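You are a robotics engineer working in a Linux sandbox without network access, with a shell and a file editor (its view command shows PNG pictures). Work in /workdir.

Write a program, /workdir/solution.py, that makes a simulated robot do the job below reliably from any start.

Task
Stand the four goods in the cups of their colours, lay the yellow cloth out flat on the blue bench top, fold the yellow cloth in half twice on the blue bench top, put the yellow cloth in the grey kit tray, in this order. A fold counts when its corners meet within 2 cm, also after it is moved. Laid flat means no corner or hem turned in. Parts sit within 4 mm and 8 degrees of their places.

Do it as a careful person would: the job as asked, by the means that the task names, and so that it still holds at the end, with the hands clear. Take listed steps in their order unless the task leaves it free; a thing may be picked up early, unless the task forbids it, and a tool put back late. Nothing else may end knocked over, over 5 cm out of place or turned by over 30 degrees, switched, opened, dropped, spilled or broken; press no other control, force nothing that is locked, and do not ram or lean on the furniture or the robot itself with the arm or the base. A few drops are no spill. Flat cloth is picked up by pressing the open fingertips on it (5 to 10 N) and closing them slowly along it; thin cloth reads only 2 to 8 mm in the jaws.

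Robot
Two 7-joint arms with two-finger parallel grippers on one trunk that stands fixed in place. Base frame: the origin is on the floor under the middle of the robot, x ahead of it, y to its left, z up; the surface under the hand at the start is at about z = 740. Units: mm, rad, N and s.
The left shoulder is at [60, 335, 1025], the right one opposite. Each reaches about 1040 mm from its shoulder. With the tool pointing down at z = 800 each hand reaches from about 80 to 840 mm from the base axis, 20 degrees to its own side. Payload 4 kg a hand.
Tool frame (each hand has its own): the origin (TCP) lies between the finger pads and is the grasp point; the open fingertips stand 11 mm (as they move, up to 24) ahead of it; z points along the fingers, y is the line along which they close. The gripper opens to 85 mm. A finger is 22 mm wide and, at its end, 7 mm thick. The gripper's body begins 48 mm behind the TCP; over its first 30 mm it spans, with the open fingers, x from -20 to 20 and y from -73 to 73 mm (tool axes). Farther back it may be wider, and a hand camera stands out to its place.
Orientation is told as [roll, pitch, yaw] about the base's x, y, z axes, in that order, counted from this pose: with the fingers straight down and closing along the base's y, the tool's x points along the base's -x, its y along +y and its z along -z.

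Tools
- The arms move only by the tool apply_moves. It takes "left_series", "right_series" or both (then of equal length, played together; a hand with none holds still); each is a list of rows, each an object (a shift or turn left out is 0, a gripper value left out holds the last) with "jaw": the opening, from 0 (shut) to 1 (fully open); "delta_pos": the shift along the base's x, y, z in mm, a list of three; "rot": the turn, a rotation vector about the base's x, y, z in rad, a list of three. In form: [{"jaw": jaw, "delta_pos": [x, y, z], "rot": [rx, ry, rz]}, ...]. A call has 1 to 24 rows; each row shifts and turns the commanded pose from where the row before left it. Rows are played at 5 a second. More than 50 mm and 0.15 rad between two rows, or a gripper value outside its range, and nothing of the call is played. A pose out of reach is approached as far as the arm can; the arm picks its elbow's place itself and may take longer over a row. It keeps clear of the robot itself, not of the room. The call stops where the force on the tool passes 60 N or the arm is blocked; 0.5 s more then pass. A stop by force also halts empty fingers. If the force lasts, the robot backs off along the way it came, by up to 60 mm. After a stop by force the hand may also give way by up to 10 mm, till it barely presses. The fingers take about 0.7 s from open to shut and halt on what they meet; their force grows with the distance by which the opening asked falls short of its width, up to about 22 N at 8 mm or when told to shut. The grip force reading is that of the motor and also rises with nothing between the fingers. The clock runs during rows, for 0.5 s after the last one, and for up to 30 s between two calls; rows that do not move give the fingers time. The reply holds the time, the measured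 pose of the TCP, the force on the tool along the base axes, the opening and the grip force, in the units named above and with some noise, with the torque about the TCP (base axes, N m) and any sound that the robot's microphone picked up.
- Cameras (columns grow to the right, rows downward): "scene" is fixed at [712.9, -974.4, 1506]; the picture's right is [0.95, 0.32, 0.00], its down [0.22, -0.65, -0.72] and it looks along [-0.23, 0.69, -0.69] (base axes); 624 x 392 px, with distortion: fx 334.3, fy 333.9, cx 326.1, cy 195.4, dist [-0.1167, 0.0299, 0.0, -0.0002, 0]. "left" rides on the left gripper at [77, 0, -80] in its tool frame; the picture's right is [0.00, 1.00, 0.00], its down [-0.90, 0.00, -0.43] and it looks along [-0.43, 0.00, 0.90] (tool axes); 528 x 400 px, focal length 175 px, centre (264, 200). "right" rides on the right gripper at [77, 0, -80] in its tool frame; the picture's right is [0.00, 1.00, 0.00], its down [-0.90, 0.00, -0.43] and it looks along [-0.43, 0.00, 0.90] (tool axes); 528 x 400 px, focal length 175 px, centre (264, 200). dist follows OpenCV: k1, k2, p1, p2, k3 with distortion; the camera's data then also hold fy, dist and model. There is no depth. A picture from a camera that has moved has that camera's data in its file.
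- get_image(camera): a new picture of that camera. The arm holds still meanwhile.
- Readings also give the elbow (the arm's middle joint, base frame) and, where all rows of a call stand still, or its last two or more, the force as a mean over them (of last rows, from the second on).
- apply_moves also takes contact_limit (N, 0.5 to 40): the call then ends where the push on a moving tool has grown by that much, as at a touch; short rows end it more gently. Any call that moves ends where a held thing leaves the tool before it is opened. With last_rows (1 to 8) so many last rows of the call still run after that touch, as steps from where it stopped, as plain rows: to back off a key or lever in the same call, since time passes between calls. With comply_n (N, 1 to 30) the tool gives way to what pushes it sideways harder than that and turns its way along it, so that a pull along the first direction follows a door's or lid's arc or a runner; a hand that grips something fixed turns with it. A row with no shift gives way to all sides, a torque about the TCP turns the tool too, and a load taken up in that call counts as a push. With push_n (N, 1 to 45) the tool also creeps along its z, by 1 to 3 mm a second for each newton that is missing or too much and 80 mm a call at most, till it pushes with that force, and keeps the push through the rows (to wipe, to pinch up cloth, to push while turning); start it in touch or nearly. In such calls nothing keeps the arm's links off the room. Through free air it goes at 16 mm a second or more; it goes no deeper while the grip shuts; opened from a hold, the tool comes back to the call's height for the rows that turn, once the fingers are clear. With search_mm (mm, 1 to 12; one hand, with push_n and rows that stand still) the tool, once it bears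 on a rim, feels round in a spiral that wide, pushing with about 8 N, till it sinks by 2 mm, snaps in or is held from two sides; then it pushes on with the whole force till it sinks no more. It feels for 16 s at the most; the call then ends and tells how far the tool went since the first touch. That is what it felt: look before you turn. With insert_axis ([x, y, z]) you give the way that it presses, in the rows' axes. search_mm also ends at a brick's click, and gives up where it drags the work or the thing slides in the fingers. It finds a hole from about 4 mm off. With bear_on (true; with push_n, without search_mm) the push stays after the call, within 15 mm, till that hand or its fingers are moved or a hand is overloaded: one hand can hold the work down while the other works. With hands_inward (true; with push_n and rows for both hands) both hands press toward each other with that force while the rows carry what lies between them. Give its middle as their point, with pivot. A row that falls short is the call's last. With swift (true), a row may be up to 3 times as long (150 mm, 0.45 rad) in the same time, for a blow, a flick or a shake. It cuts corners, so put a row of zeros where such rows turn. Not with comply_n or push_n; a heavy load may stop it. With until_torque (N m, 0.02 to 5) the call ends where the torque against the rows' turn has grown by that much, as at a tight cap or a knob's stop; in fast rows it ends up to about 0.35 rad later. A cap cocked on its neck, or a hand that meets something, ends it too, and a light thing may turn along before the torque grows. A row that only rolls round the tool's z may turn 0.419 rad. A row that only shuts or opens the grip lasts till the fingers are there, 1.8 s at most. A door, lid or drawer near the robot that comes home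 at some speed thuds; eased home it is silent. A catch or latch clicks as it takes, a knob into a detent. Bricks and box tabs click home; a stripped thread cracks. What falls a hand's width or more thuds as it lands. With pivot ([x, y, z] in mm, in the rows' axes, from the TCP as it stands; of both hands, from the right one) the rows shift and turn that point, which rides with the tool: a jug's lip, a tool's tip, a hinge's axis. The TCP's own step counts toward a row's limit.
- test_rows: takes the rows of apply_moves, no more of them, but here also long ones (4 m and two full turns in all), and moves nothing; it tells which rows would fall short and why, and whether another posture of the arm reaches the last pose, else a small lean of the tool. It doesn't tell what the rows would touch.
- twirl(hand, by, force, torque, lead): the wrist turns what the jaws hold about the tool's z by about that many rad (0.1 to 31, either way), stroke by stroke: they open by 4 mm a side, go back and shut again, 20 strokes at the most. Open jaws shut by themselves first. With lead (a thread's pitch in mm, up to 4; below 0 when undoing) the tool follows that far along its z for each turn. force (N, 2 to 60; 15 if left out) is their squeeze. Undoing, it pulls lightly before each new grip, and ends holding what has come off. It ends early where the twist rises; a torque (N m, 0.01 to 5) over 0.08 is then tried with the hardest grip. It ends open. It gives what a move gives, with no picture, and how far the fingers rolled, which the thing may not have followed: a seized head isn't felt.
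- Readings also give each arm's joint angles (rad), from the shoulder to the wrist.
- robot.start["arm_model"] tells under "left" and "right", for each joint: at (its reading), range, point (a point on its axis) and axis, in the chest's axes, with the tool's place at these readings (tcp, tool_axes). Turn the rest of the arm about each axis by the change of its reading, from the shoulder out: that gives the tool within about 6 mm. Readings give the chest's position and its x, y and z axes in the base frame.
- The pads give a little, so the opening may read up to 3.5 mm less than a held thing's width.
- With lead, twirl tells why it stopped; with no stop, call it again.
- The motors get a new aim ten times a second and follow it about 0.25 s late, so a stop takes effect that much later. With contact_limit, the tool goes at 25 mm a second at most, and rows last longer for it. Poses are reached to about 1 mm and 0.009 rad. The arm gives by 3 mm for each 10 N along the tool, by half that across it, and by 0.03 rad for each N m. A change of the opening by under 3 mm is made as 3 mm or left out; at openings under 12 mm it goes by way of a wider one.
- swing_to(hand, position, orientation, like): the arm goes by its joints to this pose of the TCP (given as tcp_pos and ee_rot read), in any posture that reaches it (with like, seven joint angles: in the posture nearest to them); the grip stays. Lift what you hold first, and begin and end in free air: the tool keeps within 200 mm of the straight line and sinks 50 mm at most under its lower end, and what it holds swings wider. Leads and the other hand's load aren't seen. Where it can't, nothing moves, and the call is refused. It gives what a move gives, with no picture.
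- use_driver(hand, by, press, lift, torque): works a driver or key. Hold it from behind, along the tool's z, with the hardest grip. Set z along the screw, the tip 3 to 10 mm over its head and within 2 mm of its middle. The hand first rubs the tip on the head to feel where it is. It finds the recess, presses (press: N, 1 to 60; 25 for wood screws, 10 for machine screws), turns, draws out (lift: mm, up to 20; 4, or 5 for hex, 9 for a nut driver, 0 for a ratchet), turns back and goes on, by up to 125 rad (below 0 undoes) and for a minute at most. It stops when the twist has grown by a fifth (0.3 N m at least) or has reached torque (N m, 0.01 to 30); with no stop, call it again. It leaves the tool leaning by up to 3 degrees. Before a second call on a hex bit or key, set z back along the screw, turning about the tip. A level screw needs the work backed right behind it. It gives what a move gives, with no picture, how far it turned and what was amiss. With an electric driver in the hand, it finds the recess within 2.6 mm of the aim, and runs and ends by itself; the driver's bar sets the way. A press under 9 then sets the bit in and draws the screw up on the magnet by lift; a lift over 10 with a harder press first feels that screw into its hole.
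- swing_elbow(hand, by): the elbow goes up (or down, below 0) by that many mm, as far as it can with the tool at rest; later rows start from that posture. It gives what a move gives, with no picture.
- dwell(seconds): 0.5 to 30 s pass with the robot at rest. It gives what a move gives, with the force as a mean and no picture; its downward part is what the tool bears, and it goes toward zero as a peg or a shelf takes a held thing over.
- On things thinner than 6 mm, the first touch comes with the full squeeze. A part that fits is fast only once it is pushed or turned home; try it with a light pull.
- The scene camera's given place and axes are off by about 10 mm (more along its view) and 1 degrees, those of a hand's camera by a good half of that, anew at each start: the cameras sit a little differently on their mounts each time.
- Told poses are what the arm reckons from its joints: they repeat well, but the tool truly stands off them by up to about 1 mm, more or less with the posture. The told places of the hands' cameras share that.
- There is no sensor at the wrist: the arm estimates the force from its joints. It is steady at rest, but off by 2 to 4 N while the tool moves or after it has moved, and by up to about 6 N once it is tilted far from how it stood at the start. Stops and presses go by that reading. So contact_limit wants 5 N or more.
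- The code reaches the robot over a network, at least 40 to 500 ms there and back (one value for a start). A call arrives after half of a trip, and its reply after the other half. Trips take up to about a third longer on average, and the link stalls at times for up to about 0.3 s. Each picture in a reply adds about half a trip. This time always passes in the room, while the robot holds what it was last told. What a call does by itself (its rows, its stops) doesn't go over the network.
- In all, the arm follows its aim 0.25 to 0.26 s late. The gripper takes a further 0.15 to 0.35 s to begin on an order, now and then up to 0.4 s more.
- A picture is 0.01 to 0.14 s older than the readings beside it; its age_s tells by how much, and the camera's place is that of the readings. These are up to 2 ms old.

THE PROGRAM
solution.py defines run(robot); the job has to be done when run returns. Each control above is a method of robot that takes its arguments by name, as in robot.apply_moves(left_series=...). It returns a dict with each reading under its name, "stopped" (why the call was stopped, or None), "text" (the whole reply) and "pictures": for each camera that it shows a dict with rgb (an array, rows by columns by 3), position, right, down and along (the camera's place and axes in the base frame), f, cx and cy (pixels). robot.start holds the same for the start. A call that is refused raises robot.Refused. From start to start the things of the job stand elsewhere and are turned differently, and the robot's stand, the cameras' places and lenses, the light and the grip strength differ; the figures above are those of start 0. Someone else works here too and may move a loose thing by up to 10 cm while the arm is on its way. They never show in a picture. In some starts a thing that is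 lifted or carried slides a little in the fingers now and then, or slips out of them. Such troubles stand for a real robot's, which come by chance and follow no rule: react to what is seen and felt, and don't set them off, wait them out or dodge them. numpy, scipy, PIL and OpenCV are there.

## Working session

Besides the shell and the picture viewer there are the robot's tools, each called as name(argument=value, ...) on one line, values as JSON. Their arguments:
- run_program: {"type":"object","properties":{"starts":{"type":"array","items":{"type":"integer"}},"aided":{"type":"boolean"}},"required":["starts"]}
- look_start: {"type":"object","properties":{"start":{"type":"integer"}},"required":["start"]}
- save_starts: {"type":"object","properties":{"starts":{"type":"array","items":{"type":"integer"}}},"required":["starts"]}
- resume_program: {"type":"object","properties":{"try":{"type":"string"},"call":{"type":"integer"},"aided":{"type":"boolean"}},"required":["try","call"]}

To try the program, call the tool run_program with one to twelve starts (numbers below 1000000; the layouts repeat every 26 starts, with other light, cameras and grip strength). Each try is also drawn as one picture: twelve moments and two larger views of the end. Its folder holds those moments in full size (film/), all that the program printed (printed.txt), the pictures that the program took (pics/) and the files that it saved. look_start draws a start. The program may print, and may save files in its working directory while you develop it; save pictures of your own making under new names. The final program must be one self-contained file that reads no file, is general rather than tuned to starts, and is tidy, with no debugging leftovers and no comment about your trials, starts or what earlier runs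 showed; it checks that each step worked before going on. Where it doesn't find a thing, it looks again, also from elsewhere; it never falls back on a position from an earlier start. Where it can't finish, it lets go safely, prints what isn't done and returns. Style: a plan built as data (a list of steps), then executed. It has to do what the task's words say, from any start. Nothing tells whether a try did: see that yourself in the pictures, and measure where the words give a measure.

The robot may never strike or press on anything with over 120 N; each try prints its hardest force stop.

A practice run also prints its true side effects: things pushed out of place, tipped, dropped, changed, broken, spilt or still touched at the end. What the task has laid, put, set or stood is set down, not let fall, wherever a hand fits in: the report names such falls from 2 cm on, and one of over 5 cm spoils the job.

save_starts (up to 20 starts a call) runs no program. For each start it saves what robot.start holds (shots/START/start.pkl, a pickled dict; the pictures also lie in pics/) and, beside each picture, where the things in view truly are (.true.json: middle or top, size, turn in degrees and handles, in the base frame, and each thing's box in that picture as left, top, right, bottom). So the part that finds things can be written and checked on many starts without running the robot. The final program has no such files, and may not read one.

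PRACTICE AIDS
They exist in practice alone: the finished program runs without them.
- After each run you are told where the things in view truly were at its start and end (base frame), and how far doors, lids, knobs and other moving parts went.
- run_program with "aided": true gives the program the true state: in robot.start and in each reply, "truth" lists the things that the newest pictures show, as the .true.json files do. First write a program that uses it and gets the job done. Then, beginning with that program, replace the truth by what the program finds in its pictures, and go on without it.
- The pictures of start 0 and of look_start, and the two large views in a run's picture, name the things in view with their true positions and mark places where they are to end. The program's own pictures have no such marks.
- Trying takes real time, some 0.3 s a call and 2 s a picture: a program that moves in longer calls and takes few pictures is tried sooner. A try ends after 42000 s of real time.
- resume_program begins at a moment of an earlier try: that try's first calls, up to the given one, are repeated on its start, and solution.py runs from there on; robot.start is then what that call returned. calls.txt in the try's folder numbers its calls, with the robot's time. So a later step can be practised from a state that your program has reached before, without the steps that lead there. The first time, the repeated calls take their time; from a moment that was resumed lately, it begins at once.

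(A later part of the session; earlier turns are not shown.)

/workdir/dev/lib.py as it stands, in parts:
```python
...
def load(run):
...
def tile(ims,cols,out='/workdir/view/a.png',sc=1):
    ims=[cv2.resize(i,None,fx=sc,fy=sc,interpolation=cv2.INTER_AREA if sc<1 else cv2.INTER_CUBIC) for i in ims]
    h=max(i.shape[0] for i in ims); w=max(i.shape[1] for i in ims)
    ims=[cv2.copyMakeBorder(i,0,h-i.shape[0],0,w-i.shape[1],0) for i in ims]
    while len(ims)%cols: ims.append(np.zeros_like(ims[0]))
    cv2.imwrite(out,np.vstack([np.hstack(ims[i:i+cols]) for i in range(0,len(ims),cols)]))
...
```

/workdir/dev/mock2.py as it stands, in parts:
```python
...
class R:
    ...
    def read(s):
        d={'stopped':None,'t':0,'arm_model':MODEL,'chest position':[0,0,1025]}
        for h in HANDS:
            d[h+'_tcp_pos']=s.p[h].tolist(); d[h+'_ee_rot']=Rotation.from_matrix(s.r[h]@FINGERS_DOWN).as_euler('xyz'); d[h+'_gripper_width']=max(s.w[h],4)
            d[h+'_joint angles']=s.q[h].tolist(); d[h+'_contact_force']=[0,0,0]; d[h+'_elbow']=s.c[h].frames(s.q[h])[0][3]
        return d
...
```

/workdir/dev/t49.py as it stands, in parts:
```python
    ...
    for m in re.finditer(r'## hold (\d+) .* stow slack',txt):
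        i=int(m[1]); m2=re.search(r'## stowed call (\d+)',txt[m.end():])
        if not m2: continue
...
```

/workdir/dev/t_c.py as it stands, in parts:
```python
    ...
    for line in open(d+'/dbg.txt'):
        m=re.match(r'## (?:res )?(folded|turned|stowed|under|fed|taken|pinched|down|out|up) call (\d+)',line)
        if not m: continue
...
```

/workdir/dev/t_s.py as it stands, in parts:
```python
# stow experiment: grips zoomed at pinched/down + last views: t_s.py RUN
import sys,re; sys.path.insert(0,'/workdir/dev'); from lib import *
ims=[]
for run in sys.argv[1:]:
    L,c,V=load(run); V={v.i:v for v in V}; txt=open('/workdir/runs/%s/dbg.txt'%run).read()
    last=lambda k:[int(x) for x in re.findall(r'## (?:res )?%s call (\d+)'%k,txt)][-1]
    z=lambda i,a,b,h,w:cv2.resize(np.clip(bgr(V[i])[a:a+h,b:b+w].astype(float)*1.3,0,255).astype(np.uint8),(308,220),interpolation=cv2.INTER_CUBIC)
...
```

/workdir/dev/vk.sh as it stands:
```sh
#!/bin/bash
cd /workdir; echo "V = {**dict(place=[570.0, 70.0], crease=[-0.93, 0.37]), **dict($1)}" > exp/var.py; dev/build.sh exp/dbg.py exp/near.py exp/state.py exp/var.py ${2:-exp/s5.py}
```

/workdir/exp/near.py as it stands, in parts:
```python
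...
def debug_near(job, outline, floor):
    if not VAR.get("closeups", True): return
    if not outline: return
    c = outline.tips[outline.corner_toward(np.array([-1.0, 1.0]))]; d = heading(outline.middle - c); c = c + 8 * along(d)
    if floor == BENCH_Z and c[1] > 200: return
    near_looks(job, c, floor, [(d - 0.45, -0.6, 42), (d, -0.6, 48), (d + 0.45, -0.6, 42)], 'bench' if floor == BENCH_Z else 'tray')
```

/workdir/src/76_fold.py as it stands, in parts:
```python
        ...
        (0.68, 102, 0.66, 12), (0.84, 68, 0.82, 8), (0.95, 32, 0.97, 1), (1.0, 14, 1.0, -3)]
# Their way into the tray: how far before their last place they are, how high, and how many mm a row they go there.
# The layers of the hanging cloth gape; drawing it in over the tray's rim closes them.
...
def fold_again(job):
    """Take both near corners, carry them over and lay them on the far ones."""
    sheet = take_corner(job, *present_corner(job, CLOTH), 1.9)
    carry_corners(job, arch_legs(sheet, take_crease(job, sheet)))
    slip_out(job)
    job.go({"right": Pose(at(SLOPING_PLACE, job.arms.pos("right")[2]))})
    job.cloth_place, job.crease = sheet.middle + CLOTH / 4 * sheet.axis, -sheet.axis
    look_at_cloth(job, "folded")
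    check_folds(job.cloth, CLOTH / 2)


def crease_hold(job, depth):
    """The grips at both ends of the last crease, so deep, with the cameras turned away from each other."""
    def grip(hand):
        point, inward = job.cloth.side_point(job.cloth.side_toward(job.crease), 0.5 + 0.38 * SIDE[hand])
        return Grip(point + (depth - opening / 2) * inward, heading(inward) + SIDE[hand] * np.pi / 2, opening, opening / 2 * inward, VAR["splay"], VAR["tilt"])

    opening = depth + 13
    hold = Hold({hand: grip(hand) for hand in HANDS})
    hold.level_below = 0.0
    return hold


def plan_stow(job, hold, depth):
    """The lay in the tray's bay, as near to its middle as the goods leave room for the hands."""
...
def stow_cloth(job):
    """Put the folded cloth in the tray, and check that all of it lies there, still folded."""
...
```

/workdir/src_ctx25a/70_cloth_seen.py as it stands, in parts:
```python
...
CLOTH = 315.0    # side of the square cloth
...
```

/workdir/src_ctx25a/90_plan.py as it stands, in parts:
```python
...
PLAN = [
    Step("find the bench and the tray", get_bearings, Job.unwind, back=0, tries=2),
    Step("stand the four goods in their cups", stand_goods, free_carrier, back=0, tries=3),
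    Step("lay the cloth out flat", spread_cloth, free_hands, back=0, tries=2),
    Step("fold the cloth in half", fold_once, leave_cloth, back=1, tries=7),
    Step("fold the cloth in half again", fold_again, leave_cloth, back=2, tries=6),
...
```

View /workdir/view/a.png

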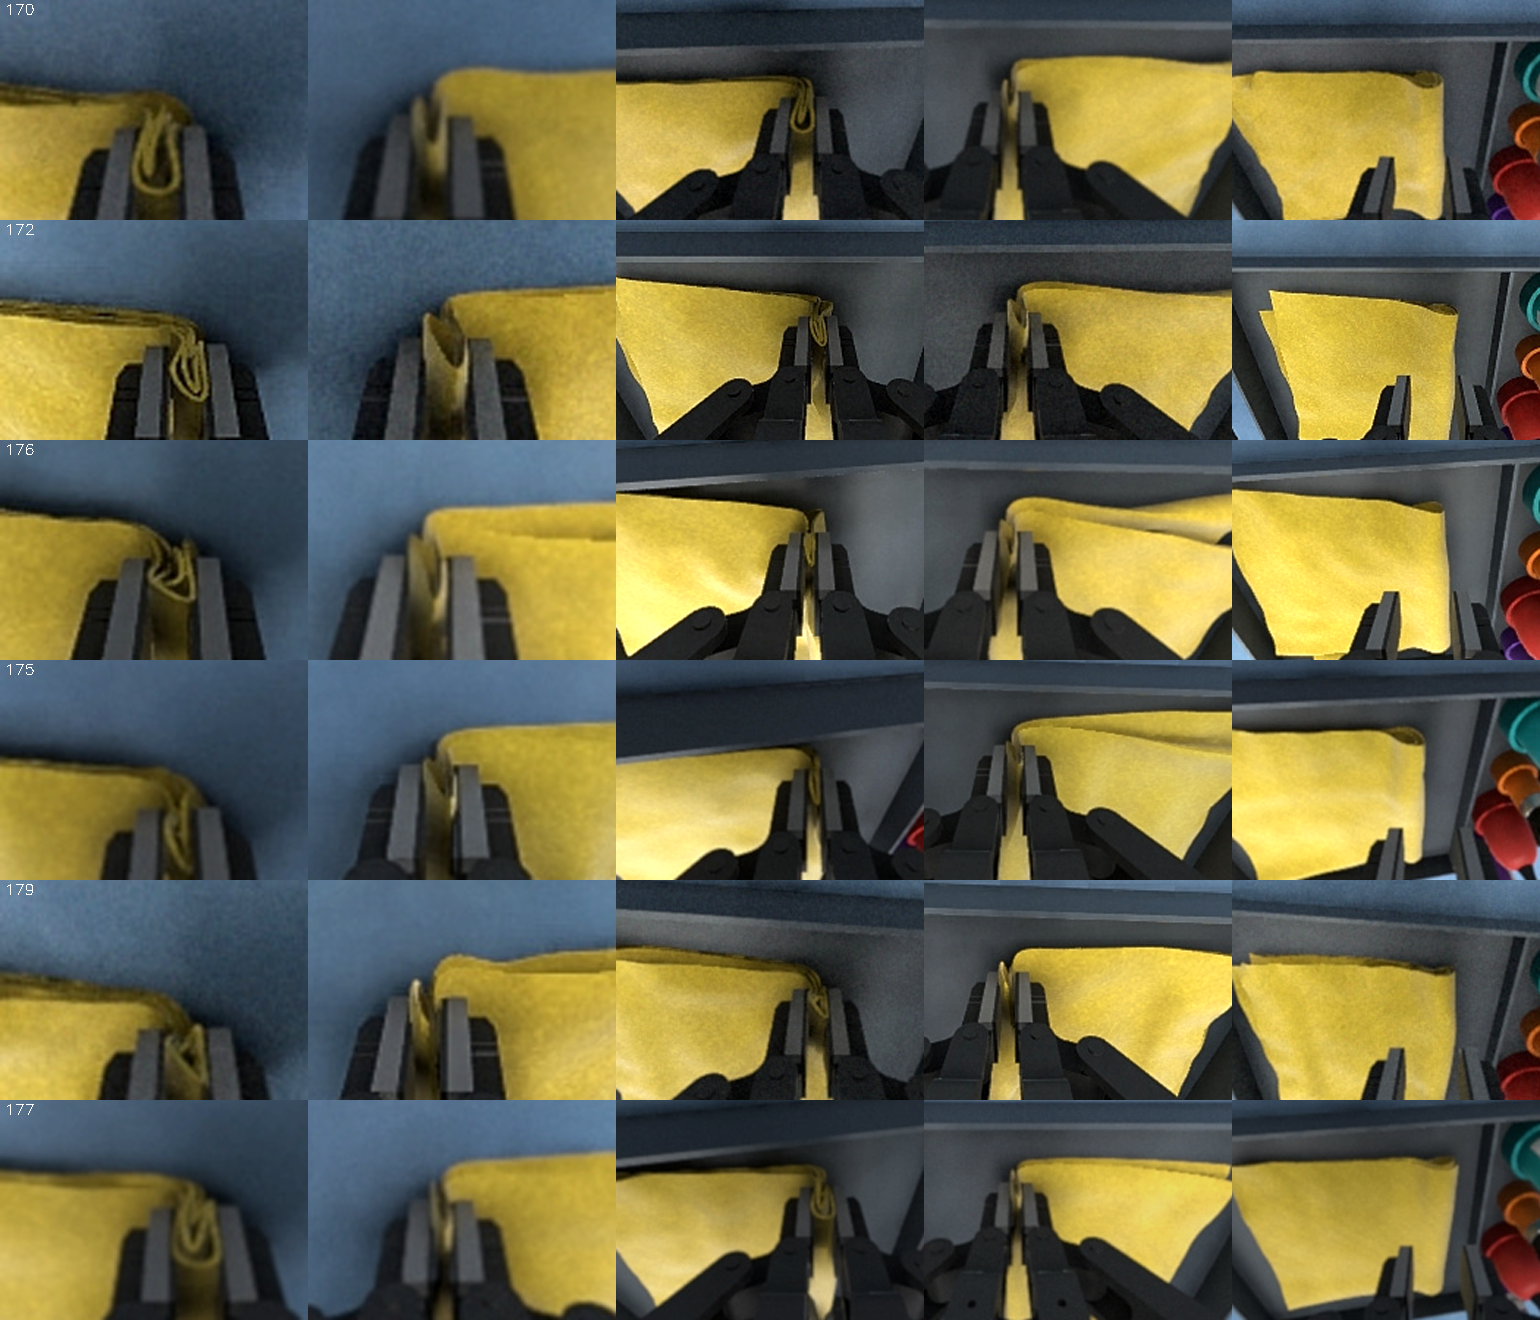

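```bash
cd /workdir; ls runs | sed 's/_start.*//' | uniq -c | tail -22 | tr '\n' ';'; sed -n '/^def fold_again/,$p' src_ctx24a/76_fold.py | sed -n '12,200p'; grep -n "DESCENT =" -B3 -A2 src_ctx24a/76_fold.py
```

```text
      1 083;      1 084;      1 085;      1 086;      1 087;      1 088;      1 089;      1 090;      1 091;      1 092;      1 093;      1 094;      1 095;      1 096;     12 097;     12 098;     12 099;      1 100;      1 101;     12 102;      1 103;     12 104;def plan_stow(job, sheet, starts):
    """The legs on which the hands lift the folded cloth by its near corners, and those on which they lay it in the tray.
    There they lean outward as far as the tray and the goods leave room, so that the corners they hold come down flat."""
    def descent(aside, slopes):
        ends = job.tray.point(CLOTH_BAY, 0) + turned(turned(starts - sheet.middle, -skew) * [-1, 1] + [0, aside], bearing)
        return [carrying(ends + ahead * along(bearing), TRAY_FLOOR_Z + height, rolled, slack, skew, bearing,
                         (slopes[0], np.interp(height, (28, 190), (slopes[1], SLOPE)))) for ahead, height, rolled, slack in DESCENT]

    def merit(option):
        aside, slopes = option
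        legs = descent(aside, slopes)
        room = clearance(job, [leg[hand]._replace(jaw=10.0) for leg in legs for hand in HANDS])
        eases = [ease(hand, leg[hand].pos, leg[hand].rot) for leg in legs for hand in HANDS]
        eases += [200 * (posture(hand, leg[hand].pos, leg[hand].rot).bend - 0.55) for leg in legs for hand in HANDS]
        eases += [roll_room(hand, [leg[hand] for leg in ascent + legs]) for hand in HANDS]
        gap = arm_gap({hand: legs[-1][hand] for hand in HANDS})
        return min(0.0, 3 * room + 10, 2 * gap - 50, *eases) + 10 * slopes[0] + 20 * slopes[1] - 0.3 * abs(aside)

    skew, bearing = heading(sheet.axis), wrap(4 * job.tray.yaw) / 4
    ascent = [carrying(starts + ahead * sheet.axis, BENCH_Z + height, rolled, slack, skew, skew, (0.6 * rolled, SLOPE))
              for ahead, height, rolled, slack in ASCENT]
    aside, slopes = max(itertools.product((0, 12, -12), itertools.product((0.55, 0.3, 0.1), repeat=2)), key=merit)
    debug("stow", aside, slopes, merit((aside, slopes)))
    return ascent, descent(aside, slopes)


def carry_to_tray(job):
    """Take the folded cloth by its near corners, lift it and lay it in the tray's bay."""
    sheet, feed = present_corner(job, CLOTH / 2)
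    job.shift(PARKED)
    find_tray(job)
    sheet = take_corner(job, sheet, feed, 3.1)
    ascent, descent = plan_stow(job, sheet, take_crease(job, sheet))
    carry_corners(job, ascent)
    debug_look(job, "right left", "hanging")
    job.cloth_place = job.tray.point(CLOTH_BAY, 0)
    carry_corners(job, descent[:2] + [{"rows": 3}])
    debug_look(job, "right", "over")
    carry_corners(job, descent[2:])
    slip_out(job)
    job.go({"left": PARKED["left"]})


def stow_cloth(job):
    """Put the folded cloth in the tray, and check that all of it lies there, still folded."""
    if job.tray.distance(job.cloth.middle) > 0:
        carry_to_tray(job)
    bay = job.tray.point(CLOTH_BAY, 0)
    outline, _ = trace_cloth(job.look_from("right", viewpoint("right", bay, 930.0, facing("right", bay, 2.9))), TRAY_FLOOR_Z + 5)
    debug_tell(job, "stowed", outline)
    if not outline or job.tray.distance(outline.points).max() > 0:
        raise Spoilt("the cloth is not all in the tray")
    check_folds(outline, CLOTH / 2)
13-# Their way up from the bench and down into the tray: likewise, but with the distance ahead of where they start or end.
14-# The halves of the hanging cloth gape; drawing it in over the tray's rim closes them.
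15-ASCENT = [(9, 22, 0.03, 3), (47, 70, 0.2, 8), (95, 120, 0.42, 10), (130, 200, 0.58, 8)]
16:DESCENT = [(-110, 200, 0.58, 8), (-235, 196, 0.58, 8), (-235, 165, 0.58, 8), (-190, 148, 0.6, 8), (-140, 120, 0.62, 8),
17-           (-90, 90, 0.66, 8), (-45, 56, 0.7, 6), (-12, 28, 0.76, 1), (0, 14, 0.8, -3)]
18-# The tries at pinching the crease: how far from its end, how deep, and with how many newtons.
```

```bash
cd /workdir && for r in 097 098 099; do python dev/t_c.py $r 2>&1 | grep -E "start|folded|taken|down|stowed" | awk '/start/{print; f=0; next} /folded/{f=1} f' | cut -c1-80; done
```

```text
FileNotFoundError: [Errno 2] No such file or directory: '/workdir/runs/097_start
098_start123
  folded  254  13    -2   4   1    0  -1   1    5  -4  10   -4   1   7
  taken   291  19    -1   2   3   -4  -1   0    4  -1  18    1  -1   7
  down    307  16     1   1  21   -1  -2  20    0   1  36    1   0  26
  stowed  319   9     2  -1   6   -3  -3   5    2   5   9   -1  -1   8
098_start124
  folded  285  14    -4  -5   3   -2  -3   5    7   6   6   -1   2  11
  taken   321  27    -9  -5   3   -7  -3   5   13   5  17    2   3  11
  down    339  23    -5   0  20   -4  -3  25    6   2  40    3   1  34
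  stowed  349  15    -7  -1   6   -5  -3   7    5   4  11    8   0  10
098_start126
  folded  286  15    -3   1   1   -1   3   3    1  -5   7    3   1  15
  taken   322  13    -2   0   4    2   1   7    2  -6  11   -2   5   6
  down    335  14     0  -1  21    2   1  24    0  -6  28   -2   6  20
  stowed  349  21     3  -3   5    4   0   7    2  -8  15   -9  11  11
098_start131
  folded  365  15    -3   1   1   -5   2   2    4  -5  12    3   2  10
  taken   399  16    -1  -1   3   -2   1   2    1  -3  17    2   3  15
  down    410  16     2  -3  20    1  -1  19   -3   0  35   -1   4  34
  stowed  424   8    -1  -4   5   -2  -1   5   -1   1  10    4   3   8
098_start136
  folded  265  49    11  -2   1    8   1   3  -28 -12  22    9  13   2
  taken   313  51     6 -13  21   10  -2  22  -31  -2   4   14  17  18
  down    333  48     3 -13  41    7  -4  42  -23   2  10   13  15  39
  stowed  345  54    14  -8   7   12  -4   6  -39   0  20   13  11   5
098_start138
  folded  286  11     3   1   1    1   2   3   -2  -4  10   -2   1  10
  taken   328   4     2  -1  14    0   2  14   -2  -1  16    0   0  16
  down    339   4     2  -1  32    1   2  31   -2  -1  32    0  -1  33
  stowed  353  22     7  -2   5    4  -1   5  -14   4  10    3  -1   9
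098_start139
  folded  382  15     0  -2   1    0   0   2   -2  -6   5    2   8   9
  taken   416  17    -1  -2  13   -1  -1  14   -1  -7  15    3  10  17
  down    434  18    -1  -3  32    0  -1  33   -2  -7  34    3  11  35
098_start141
  folded  299  16    -1  -2   1    0  -1   5    7   0   5   -6   2  15
  taken   338  34   -14 -10   1    0   2   8   11   4  20    3   5  11
  down    349  33   -11 -11  13    0   0  24    7   6  36    4   6  25
  stowed  361  29   -14 -12   5    1   0   6    7   7  12    5   5  10
098_start142
  folded  312  18    -3   0   4   -6   2   5    0   1  13    9  -4  15
  taken   349  25    -8  -1  -6   -4   0  -3    7  -1   8    5   2  15
  down    365  20    -2  -4  12   -3   0  10    7  -2  24   -1   5  30
  stowed  381  19    -4   0   8   -3  -1   9    9  -1  17   -1   2  27
099_start143
  folded  402  22     3  -2   1    0   5   7    6  -8  17   -9   5  19
  taken   450  13     1  -2  15    1   7  15    4  -5  21   -6  -1  13
  down    464  14     2  -3  40    5  -3  40   -6   8  41   -1  -2  31
  stowed  474  14    -2  -1  18    3  -2  12   -6   2   7    4   1   5
099_start144
  folded  496  33     7   6   1   -1   4   3   -7 -15  22    1   6   7
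099_start145
  folded  386  14     0   1   1    4  -7  10    2   2   8   -6   4   8
  taken   440  15    -5  -7  20    4  -5  26    3   5  27   -2   7  22
  down    456  13    -3  -3  46   -5   4  53    2   3  53    6  -3  50
  stowed  467  25    -8  -2  24   -7   7  15    5   0   5    9  -5   5
099_start146
  folded  233  22     9  -3   1    8  -1   7   -5   1   7  -12   3   8
  taken   281  23     4 -12  19    4  -1  18   -4  10  15   -3   3  13
  down    297  18    -7   4  45   -2   2  46    8  -3  36    2  -2  36
  stowed  308  32   -12   8  27   -6   7  24   16  -9  19    2  -6  21
099_start147
  folded  396  15     5  -3   5    6   0   7   -2   0   8   -8   3   5
  taken   430  14    -4   1  10    0   3  14    4  -3  21    0  -1  17
  down    446  15     2  -6  35    2  -3  39   -3   7  43   -2   2  39
  stowed  456  16     2  -9  15    3  -1  14   -4   6  12   -2   4  15
099_start148
  folded  533  21     4   3   1    3   5   3   -5 -13  12   -2   5   6
099_start150
  folded  326  32     6   5   1    4   7   5   -2  -2   6   -8 -11  25
  taken   370  34     6   5  20    7  11  21    3  -3  22  -16 -12  10
  down    386  32     6  -2  44    8  -1  45   -3   4  41  -12  -1  19
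  stowed  396  30    -1   2  27    4   6  23   -8   7  23    4 -15   5
099_start151
  folded  271  20     1   4   1    7  -9   8    1   1  12   -9   4   3
  taken   307  23    -5  -2  15    7 -12  26    1   7  18   -3   6  14
  down    320  26     2  -3  40  -13  10  51    6  -2  44    5  -5  39
  stowed  332  35    -6   0  18  -15  14  10   10  -3   5   11 -11   7
099_start152
  folded  253  14    -2  -1   1    4  -1   1    5  -1  11   -7   3   9
  taken   290  13    -4  -2  10    2  -2  16    5   2  19   -4   1  11
  down    304  11     0  -3  35   -1   2  41    1   4  43    0  -2  33
  stowed  315  16    -3  -7  20   -2   3  20    3   8  14    2  -3  10
099_start152
  folded  467  29     4   2   1    5   1   6   10  -6   4  -18   3   5
099_start153
  folded  385  11    -2   1   2   -4  -1   2    3  -3  11    2   2  10
  taken   421  10     0  -2  17   -3  -3  13    1   1  19    3   4  19
  down    437   8    -2   1  43   -1  -4  39    0   3  43    3   0  45
  stowed  448  24    -2  -1  23  -11   3  22    5  -6   5    7   3   5
099_start166
  folded  244  13     1   1   1   -6   2   2    5  -4   9    0   2   2
  taken   281  12    -1   0  13   -6   1  10    3  -2  19    4   0  18
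  down    295  14     1  -2  36    1  -2  30   -3   3  43    1   1  43
  stowed  306  17    -4  -5  27   -3  -5  24    5   8  20    3   1  24
```

```bash
cd /workdir && cp -r src src_ctx26a
cat > /tmp/p.py <<'EOF'
import sys,re; sys.path.insert(0,'/workdir/dev'); from ed import Ed
old=open('/workdir/src_ctx24a/76_fold.py').read()
new=open('/workdir/src/76_fold.py').read()
part=old[old.index('def plan_stow('):old.index('def stow_cloth(')]
new=new[:new.index('def crease_hold(')]+part+new[new.index('def stow_cloth('):]
cons=old[old.index('# Their way up from the bench'):old.index('# The tries at pinching')]
new=new[:new.index('# Their way into the tray')]+cons+new[new.index('# The tries at pinching'):]
new=new.replace('job.cloth_place, job.crease = sheet.middle + CLOTH / 4 * sheet.axis, -sheet.axis','job.cloth_place = sheet.middle + CLOTH / 4 * sheet.axis')
open('/workdir/src/76_fold.py','w').write(new)
with Ed('exp/near.py') as e:
    e.rep('np.array([-1.0, 1.0])','np.array([-1.0, -1.0])')
EOF
python /tmp/p.py; grep -n "crease" src/76_fold.py | sed -n 1,60p | grep "job.crease" | cut -c1-170; dev/vk.sh "crease=[0.37, 0.93]"
```

```text
27:        side, axis = job.crease, -across(job.crease)
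99:    job.cloth_place, job.crease = lay.end - 55 * lay.direction, lay.direction
124:    middle, axis, long = job.cloth.middle, across(job.crease), job.cloth.spread > 0.37
129:    holds = [{hand: Grip(xy, heading(job.crease) + flip, 76.0) for (hand, xy), flip in zip(spot.items(), flips)}
150:    job.crease = job.cloth.side_point(job.cloth.side_toward(-turned(job.crease, 0.9 * angle)))[1]
```

resume_program(try="099_start152", call=252, aided=true)

```text
start 152: the program ran to its end; ended at 562 s after 71 calls; force stops 0; side effects: none; picture: runs/105_start152/film.png
truly, at the start (base frame, mm): teal spray bottle middle [812.0, -75.0, 794.0], turned -102.0 degrees; orange keyboard brush middle [613.0, 81.0, 779.0], turned 65.0 degrees; red air blower middle [604.0, -71.0, 796.0], turned 44.0 degrees; purple swab tube middle [517.0, 5.0, 786.0], turned -179.0 degrees; yellow cloth middle [572.0, 257.0, 760.0], its own corners [[529.0, 252.0, 741.0], [616.0, 208.0, 741.0], [641.0, 169.0, 781.0], [604.0, 389.0, 743.0]], 26% lying open; blue bench top top [655.0, 45.0, 740.0], turned -90.0 degrees; grey kit tray top [529.0, -245.0, 744.0], turned -90.0 degrees; grey kit tray middle [565.0, -245.0, 755.0], turned -90.0 degrees
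truly, at the end (base frame, mm): teal spray bottle middle [672.0, -166.0, 798.0], turned -82.0 degrees; orange keyboard brush middle [671.0, -217.0, 783.0], turned 38.0 degrees; red air blower middle [671.0, -270.0, 800.0], turned -102.0 degrees; purple swab tube middle [671.0, -326.0, 790.0], turned 132.0 degrees; yellow cloth middle [540.0, -257.0, 749.0], its own corners [[466.0, -336.0, 752.0], [469.0, -336.0, 745.0], [482.0, -341.0, 745.0], [474.0, -338.0, 759.0]], 26% lying open; blue bench top top [655.0, 45.0, 740.0], turned -90.0 degrees; grey kit tray top [529.0, -245.0, 744.0], turned -90.0 degrees; grey kit tray middle [565.0, -245.0, 755.0], turned -90.0 degrees
```

```bash
cd /workdir; sed -i 's/(folded|turned|stowed|under|fed|taken|pinched|down|out|up)/(folded|turned|stowed|under|fed|taken|pinched|down|out|up)/' dev/t_c.py; python dev/t_c.py 105; grep -E "^## res|present|fed|stow|pinched" runs/105_start152/dbg.txt | cut -c1-190; cat > dev/t_q.py <<'EOF'
# pictures of the face-grip stow: t_q.py RUN..
import sys,re; sys.path.insert(0,'/workdir/dev'); from lib import *
ims=[]
for run in sys.argv[1:]:
    L,c,V=load(run); V={v.i:v for v in V}; txt=open('/workdir/runs/%s/dbg.txt'%run).read(); txt=txt[:txt.index('## stowed')+40]
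    last=lambda k:[int(x) for x in re.findall(r'## (?:res )?%s call (\d+)'%k,txt)][-1]
    for k,o in (('fed',0),('taken',0),('pinched',0),('hanging',0),('hanging',1),('down',0),('down',1),('out',0),('up',0),('stowed',0)):
        v=V[last(k)+o]; im=bgr(v); im=im[30:290,80:444] if k=='stowed' else im[110:310,124:404]
        im=cv2.resize(np.clip(im*1.25,0,255).astype(np.uint8),(308,220),interpolation=cv2.INTER_CUBIC)
        cv2.putText(im,'%s %s %s'%(run[-3:],k,v.hand[0]),(4,14),0,0.5,(255,255,255),1); ims.append(im)
tile(ims,5,sc=1)
EOF
python dev/t_q.py 105_start152
```

```text
105_start152
  folded    2  14     4  -1   1   -2  -1   1   -7   3   9    5  -1  11
  turned   10  12     4  -1   2   -1  -2   1   -7   3   6    4   0  11
  under    23  12     4  -1   2   -1  -2   1   -7   3   6    4   0  11
  fed      30  11     3  -1   2   -2  -2   1   -5   3   7    4   0  11
  taken    32  10     3  -1   3   -3  -2   1   -4   3   7    4   0   9
  pinched  36  10     3   0   2   -3  -1   1   -4   2   8    4  -1   9
  down     46  18    -3   7  12    2  -1  18   -3   3   5    4  -9   5
  out      50  18    -2   7  12    0  -1  19   -2   4   5    4  -9   5
  up       52  18    -2   7  12    0  -1  19   -2   4   5    4  -9   5
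  stowed   57  18    -2   7  12    0  -1  19   -2   4   5    4  -9   5
    present 0.00 [-135.96    9.07] 14.40
    present -0.01 [-0.88  2.55] 14.40
## res under call 23 rel [[135, -90, -9], [140, -93, -8], [128, -93, -4], [139, -94, 1]] jaws 65.90 85.10 tip [349.  70. 750.] F [-1.  1.  0.]
    fed 19.88 19.62 [-1.23  2.11]
## res fed call 30 rel [[116, -83, -9], [121, -86, -8], [112, -87, -3], [121, -87, 1]] jaws 65.90 85.10 tip [349.  70. 750.] F [1. 1. 0.]
## res taken call 32 rel [[114, -62, -2], [120, -65, 0], [112, -66, 4], [120, -66, 6]] jaws 5.10 85.10 tip [349.  49. 743.] F [1. 3. 1.]
    pinched [3.2] [744]
## res pinched call 36 rel [[118, -60, -2], [123, -62, -1], [116, -62, 5], [124, -62, 6]] jaws 5.10 3.20 tip [348.  49. 743.] F [0. 2. 1.]
    stow 0 (0.55, 0.55) 16.50
## res hanging call 40 rel [[-17, -31, -118], [-36, -34, -117], [-16, -35, -115], [-40, -41, -103]] jaws 4.80 2.90 tip [471.   7. 940.] F [ 1.  2. -1.]
## res over call 44 rel [[-11, -31, -118], [-31, -36, -117], [-9, -34, -116], [-34, -45, -102]] jaws 4.80 2.90 tip [ 352. -302.  939.] F [1. 2. 0.]
## res down call 46 rel [[-117, -32, -12], [-105, -38, -12], [-121, -33, -5], [-113, -37, 1]] jaws 5.10 2.90 tip [ 587. -305.  757.] F [-0.  4.  1.]
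## res out call 50 rel [[-112, -11, -49], [-99, -16, -49], [-115, -11, -42], [-107, -13, -35]] jaws 19.20 16.60 tip [ 581. -325.  794.] F [0. 1. 0.]
## res up call 52 rel [[-112, -11, -108], [-99, -16, -108], [-115, -11, -101], [-107, -13, -94]] jaws 19.20 16.60 tip [ 581. -325.  853.] F [-0.  1.  1.]
## stowed call 57 [[466, -336, 752], [469, -336, 745], [482, -341, 745], [474, -338, 759]] [8, 14, 16, 11, 18, 15] open 0.26 top 766.00 err 18/17
## res near tray call 63 right yaw 0.43 pitch -0.60 eye [-31. -17.  72.]
## res near tray call 68 right yaw 0.88 pitch -0.60 eye [-23. -33.  64.]
## res near tray call 71 right yaw 1.33 pitch -0.60 eye [ -5. -34.  63.]
```

View /workdir/view/a.png

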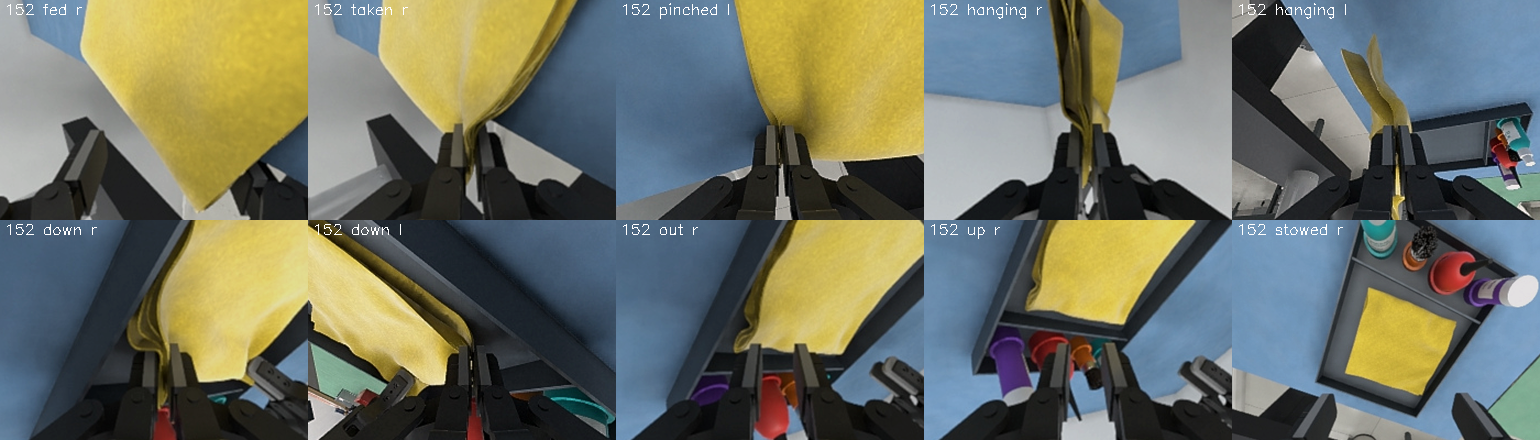

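```bash
cd /workdir && cat dev/mock2.py | head -120; grep -B12 "^## Could not lay" runs/104_start178/dbg.txt | head -40 | cut -c1-260
```

```text
# kinematic dry run of the cloth stage with scripted outlines: catches code errors, reports reach and arm gaps
import sys,os; os.chdir('/tmp'); src=open('/workdir/solution.py').read(); exec(compile(src,'solution.py','exec'))
def poly(P):
    P=np.array(P,float); return Outline(np.concatenate([np.linspace(a,b,60,endpoint=False) for a,b in zip(P,np.roll(P,-1,0))]))
def rect(c,d,l,w): return poly([c+d*a*l/2+across(d)*b*w/2 for a,b in ((-1,-1),(1,-1),(1,1),(-1,1))])
import pickle; MODEL=pickle.load(open('/workdir/dev/ik.pkl','rb'))[0]
class R:
    class Refused(Exception): pass
    def __init__(s):
        s.c={h:Chain(MODEL[h],[0,0,1025]) for h in HANDS}; s.q={h:s.c[h].at.copy() for h in HANDS}; s.swings=0
        s.p={h:s.c[h].tcp+[0,0,1025] for h in HANDS}; s.r={h:np.array(MODEL[h]['tool_axes']).T for h in HANDS}; s.w={h:85.0 for h in HANDS}; s.start=s.read(); s.worst={}; s.rows=0
    def read(s):
        d={'stopped':None,'t':0,'arm_model':MODEL,'chest position':[0,0,1025]}
        for h in HANDS:
            d[h+'_tcp_pos']=s.p[h].tolist(); d[h+'_ee_rot']=Rotation.from_matrix(s.r[h]@FINGERS_DOWN).as_euler('xyz'); d[h+'_gripper_width']=max(s.w[h],4)
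            d[h+'_joint angles']=s.q[h].tolist(); d[h+'_contact_force']=[0,0,0]; d[h+'_elbow']=s.c[h].frames(s.q[h])[0][3]
        return d
    def settle(s,h):
        c=s.c[h]; Q=np.eye(3)
        for own in turn(c.axes*(s.q[h]-c.at)[:,None]): Q=Q@own
        Q=Q@np.array(MODEL[h]['tool_axes']).T; s.q[h]=c.after(s.q[h],dict(delta_pos=s.p[h]-c.frames(s.q[h])[2],rot=Rotation.from_matrix(s.r[h]@Q.T).as_rotvec()))
    def swing_elbow(s,hand,by):
        c=s.c[hand]; s.swings+=1
        for _ in range(200):
            P,A,t=c.frames(s.q[hand]); n=np.linalg.svd(np.c_[np.cross(A,t-P)/1000,A].T)[2][-1]*0.03
            z=[c.frames(s.q[hand]+k*n)[0][3][2] for k in (0,1,-1)]; k=np.argmax(z)
            if k==0: break
            s.q[hand]=s.q[hand]+n*(0,1,-1)[k]
        s.settle(hand); return s.read()
    def swing_to(s,hand,**k):
        print(' SWING',hand,end=''); s.q[hand]=s.c[hand].at.copy(); s.p[hand]=s.c[hand].tcp+[0,0,1025]; s.r[hand]=np.array(MODEL[hand]['tool_axes']).T; return s.read()
    def apply_moves(s,**k):
        n=len(k.get('left_series') or k['right_series']); assert n<=24
        for i in range(n):
            s.rows+=1
            for h in HANDS:
                if h+'_series' in k:
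                    row=k[h+'_series'][i]; assert norm(row['delta_pos'])<=50 and norm(row['rot'])<=0.15
                    s.p[h]=s.p[h]+row['delta_pos']; s.r[h]=turn(row['rot'])@s.r[h]; s.w[h]=row.get('jaw',s.w[h]/85)*85
                    s.q[h]=s.c[h].after(s.q[h],row); s.settle(h)
                a=posture(h,s.p[h],s.r[h]); q=s.q[h]; lim=np.minimum(q-s.c[h].ranges[:,0],s.c[h].ranges[:,1]-q)
                for key,v in (('span',735-a.span),('j%d'%(lim.argmin()+1),100*lim.min()+8),('q2',100*q[1]+12),('q6',100*q[5]-10),('wall',job.bench.left-s.c[h].frames(q)[0][3][1]-55),('low',hand_corners(Pose(s.p[h],s.r[h],s.w[h]))[:,2].min()-740)): s.worst[h[0]+key]=min(s.worst.get(h[0]+key,999),v)
            g=arm_gap({h:Pose(s.p[h],s.r[h]) for h in HANDS})
            if g<s.worst.get('gap',999): s.GP=(s.p['left'].round(),s.p['right'].round())
            s.worst['gap']=min(s.worst.get('gap',999),arm_gap({h:Pose(s.p[h],s.r[h]) for h in HANDS}))
        return s.read()

def report(label):
    W={k:round(float(v)) for k,v in rob.worst.items() if v<(-35 if k=='rlow' else -8 if k=='llow' else 0 if k[1:]=='span' else 8 if k=='gap' else 15)}
    if W: print(' ',label,W,rob.GP if rob.worst.get('gap',99)<8 else '',end='')
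    rob.worst.clear(); rob.swings=0
def debug(*a): pass
def note(*a): pass
def debug_tell(job,label,*a):
    if label=="stowed": debug_look(job,"",label)
def debug_look(job,h,label):
    report(label)
    if os.environ.get('Q'): print(label,rob.q['left'][3:].round(2),rob.q['right'][3:].round(2))
C={}
_slide=plan_slide
def plan_slide(job,goals,angle):
    t=time.time(); g,path=_slide(job,goals,angle); C['c']=g-3*unit(g-C['c']); C['d']=along(heading(C['d'])+angle+0.02)
    if os.environ.get('Q'): print('slide',list(path[0]),g.round(),round(angle,2),max(slant(p) for q in path for p in q.values()),round(time.time()-t,2))
    return g,path
import time
_pa=press_along
def press_along(job,path):
    _pa(job,path)
    if job.arms.pos('right')[2]<800 and 'right' not in path[0]: C['c']=C['c']+0.9*(path[-1]['left'].pos-path[0]['left'].pos)[:2]
def trace_cloth(view,level=0): return rect(C['c'],C['d'],157,C['l']),True
_leave=slip_out
def slip_out(job):
    _leave(job)
    if C['l']>200: a=-across(C['d']); C.update(c=C['c']+79*a,d=-a,l=157)
    else: C.update(c=job.tray.point(CLOTH_BAY,0),d=along(job.tray.yaw))
def debug(*a):
    if a[0]=='stow': print(' stow',a[1],round(a[2]),end='')
    if a[0]=='awayx': print(' [%.1f %.2f %d %d]'%(a[1],max(a[2]),a[3],a[4]),end='')
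_oh=open_hands
def open_hands(job,*a):
    if len(a[0])==1: print(' %s%.2f'%(list(a[0])[0][0],slant(job.pose(list(a[0])[0]))),end=''); return _oh(job,*a)
    print(' end lean %.2f clear %d'%(slant(job.pose('left')),clearance(job,[job.pose(h)._replace(jaw=24.,pos=job.pose(h).pos+[14,0,0]) for h in HANDS])),end=''); _oh(job,*a); C.update(c=job.tray.point(CLOTH_BAY,0),d=along(job.tray.yaw))
_tc=take_crease
def take_crease(job,sheet):
    r=_tc(job,sheet); print(' y0 %d lean %.2f'%(sheet.near_open[1],slant(job.pose('left'))),end=''); return r
def find_tray(job): job.look_from('right',viewpoint('right',job.tray.point(53,0),1000,facing('right',job.tray.point(53,0),0.3),0.1))
Job.look=lambda s,h:type('V',(),dict(eye=np.zeros(3)))
for b,t in sorted(set(pickle.load(open('/workdir/dev/layouts.pkl','rb')))):
    rob=R(); job=Job.__new__(Job); job.robot=rob; job.arms=Arms(rob); job.bench=Bench(*b); job.arms.side_wall=b[3]
    job.goods={}; job.seated=set(GOODS); job.lost=set(); job.load=None; job.overhang=False; set_tray(job,Tray(*t))
    C.update(c=np.array([b[0]+95,max(t[1]+108+190,0) if t[2]==0 else 230.]),d=along(0.0),l=315); job.crease=C['d']; job.cloth_place=C['c']
    print(int(b[0]),int(b[3]),end=''); look_at_cloth(job); rob.worst.clear(); rob.swings=0
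    if os.environ.get('H'):
        _t=trace_cloth; c=np.array([b[0]+205,max(t[1]+108+200,0) if t[2]==0 else 240.]); trace_cloth=lambda *a:(rect(c,along(0.1),315,315),True)
        for k in range(4): look_at_cloth(job); unhook(job,k)
        trace_cloth=_t; print(); continue
    try: fold_again(job); report('F'); stow_cloth(job); job.shift(PARKED); report('S')
    except Trouble as e: print('TROUBLE',e,end='')
    print()
173 t230.0 mv8  l[596, 118, 1062] w3.5 F[2, 0, -2] e347  left hand out of reach, approached as far as the arm can: row 2 (row 2: joint 1 at its end (1 is at the shoulder); short by 32.0 mm and 0.0 rad)
## The cloth needs another try: left hand out of reach, approached as far as the arm can.
174 t231.8 mv3  r[460, -450, 950] w45.1 F[-1, 0, 0] e-368 
175 t233.2 mv1  l[596, 118, 1062] w3.5 F[1, 0, -2] e346 r[460, -450, 949] w85.0 F[-1, 0, 0] e-369 
176 t234.1 mv1  l[597, 118, 1062] w3.5 F[1, 0, -2] e346  left hand out of reach, approached as far as the arm can: row 1 (row 1: joint 1 at its end (1 is at the shoulder); short by 2.0 mm and 0.105 rad)
177 t235.3 mv1  l[597, 118, 1062] w14.3 F[1, 0, -2] e346 
178 t236.4 swing_elbow {'hand': 'left', 'by': 200.0} l[597, 118, 1062] w14.3 F[1, 0, -2] e344  left hand out of reach, approached as far as the arm can: row 1
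179 t238.1 mv2  l[597, 118, 1062] w45.5 F[1, 0, -2] e344 
180 t239.1 swing_elbow {'hand': 'left', 'by': 200.0} l[597, 118, 1062] w45.5 F[1, 0, -2] e345  left hand out of reach, approached as far as the arm can: row 1
181 t239.9 mv1  l[597, 118, 1062] w45.5 F[1, 0, -2] e345 
182 t240.8 mv1  l[597, 119, 1065] w45.5 F[1, 1, -3] e342  left hand out of reach, approached as far as the arm can: row 1 (row 1: joint 1 at its end (1 is at the shoulder); short by 20.0 mm and 0.0 rad)
183 t241.6 mv1  l[596, 120, 1068] w45.5 F[0, 1, -2] e346  left hand out of reach, approached as far as the arm can: row 1 (row 1: joint 1 at its end (1 is at the shoulder); short by 20.0 mm and 0.0 rad)
## Could not lay the cloth out flat: left hand out of reach, approached as far as the arm can.
--
206 t282.1 mv8  l[609, 119, 1033] w4.9 F[1, 0, -2] e347  left hand out of reach, approached as far as the arm can: row 6 (row 6: joint 1 at its end (1 is at the shoulder); short by 24.0 mm and 0.0 rad)
## The cloth needs another try: left hand out of reach, approached as far as the arm can.
207 t284.0 mv3  r[460, -450, 950] w45.1 F[-1, 0, 1] e-369 
208 t285.3 mv1  l[609, 119, 1032] w4.9 F[1, 0, -2] e347 r[459, -450, 951] w85.0 F[0, 0, 0] e-367 
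209 t286.2 mv1  l[609, 120, 1033] w4.9 F[0, 0, -2] e346  left hand out of reach, approached as far as the arm can: row 1 (row 1: joint 1 at its end (1 is at the shoulder); short by 3.0 mm and 0.14 rad)
210 t287.5 mv1  l[609, 120, 1033] w14.7 F[0, 0, -2] e346 
211 t288.6 swing_elbow {'hand': 'left', 'by': 200.0} l[609, 120, 1033] w14.7 F[1, -1, -2] e346  left hand out of reach, approached as far as the arm can: row 1
212 t290.2 mv2  l[609, 120, 1033] w44.8 F[1, -1, -2] e346 
213 t291.2 swing_elbow {'hand': 'left', 'by': 200.0} l[610, 120, 1033] w44.8 F[1, -1, -2] e345  left hand out of reach, approached as far as the arm can: row 1
214 t292.1 mv1  l[609, 120, 1033] w44.8 F[1, -2, -2] e345 
215 t293.0 mv1  l[609, 121, 1037] w44.8 F[1, -1, -2] e345  left hand out of reach, approached as far as the arm can: row 1 (row 1: joint 1 at its end (1 is at the shoulder); short by 19.0 mm and 0.0 rad)
216 t293.8 mv1  l[610, 122, 1041] w44.8 F[1, 0, -2] e347  left hand out of reach, approached as far as the arm can: row 1 (row 1: joint 1 at its end (1 is at the shoulder); short by 18.0 mm and 0.0 rad)
## Could not lay the cloth out flat: left hand out of reach, approached as far as the arm can.
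```

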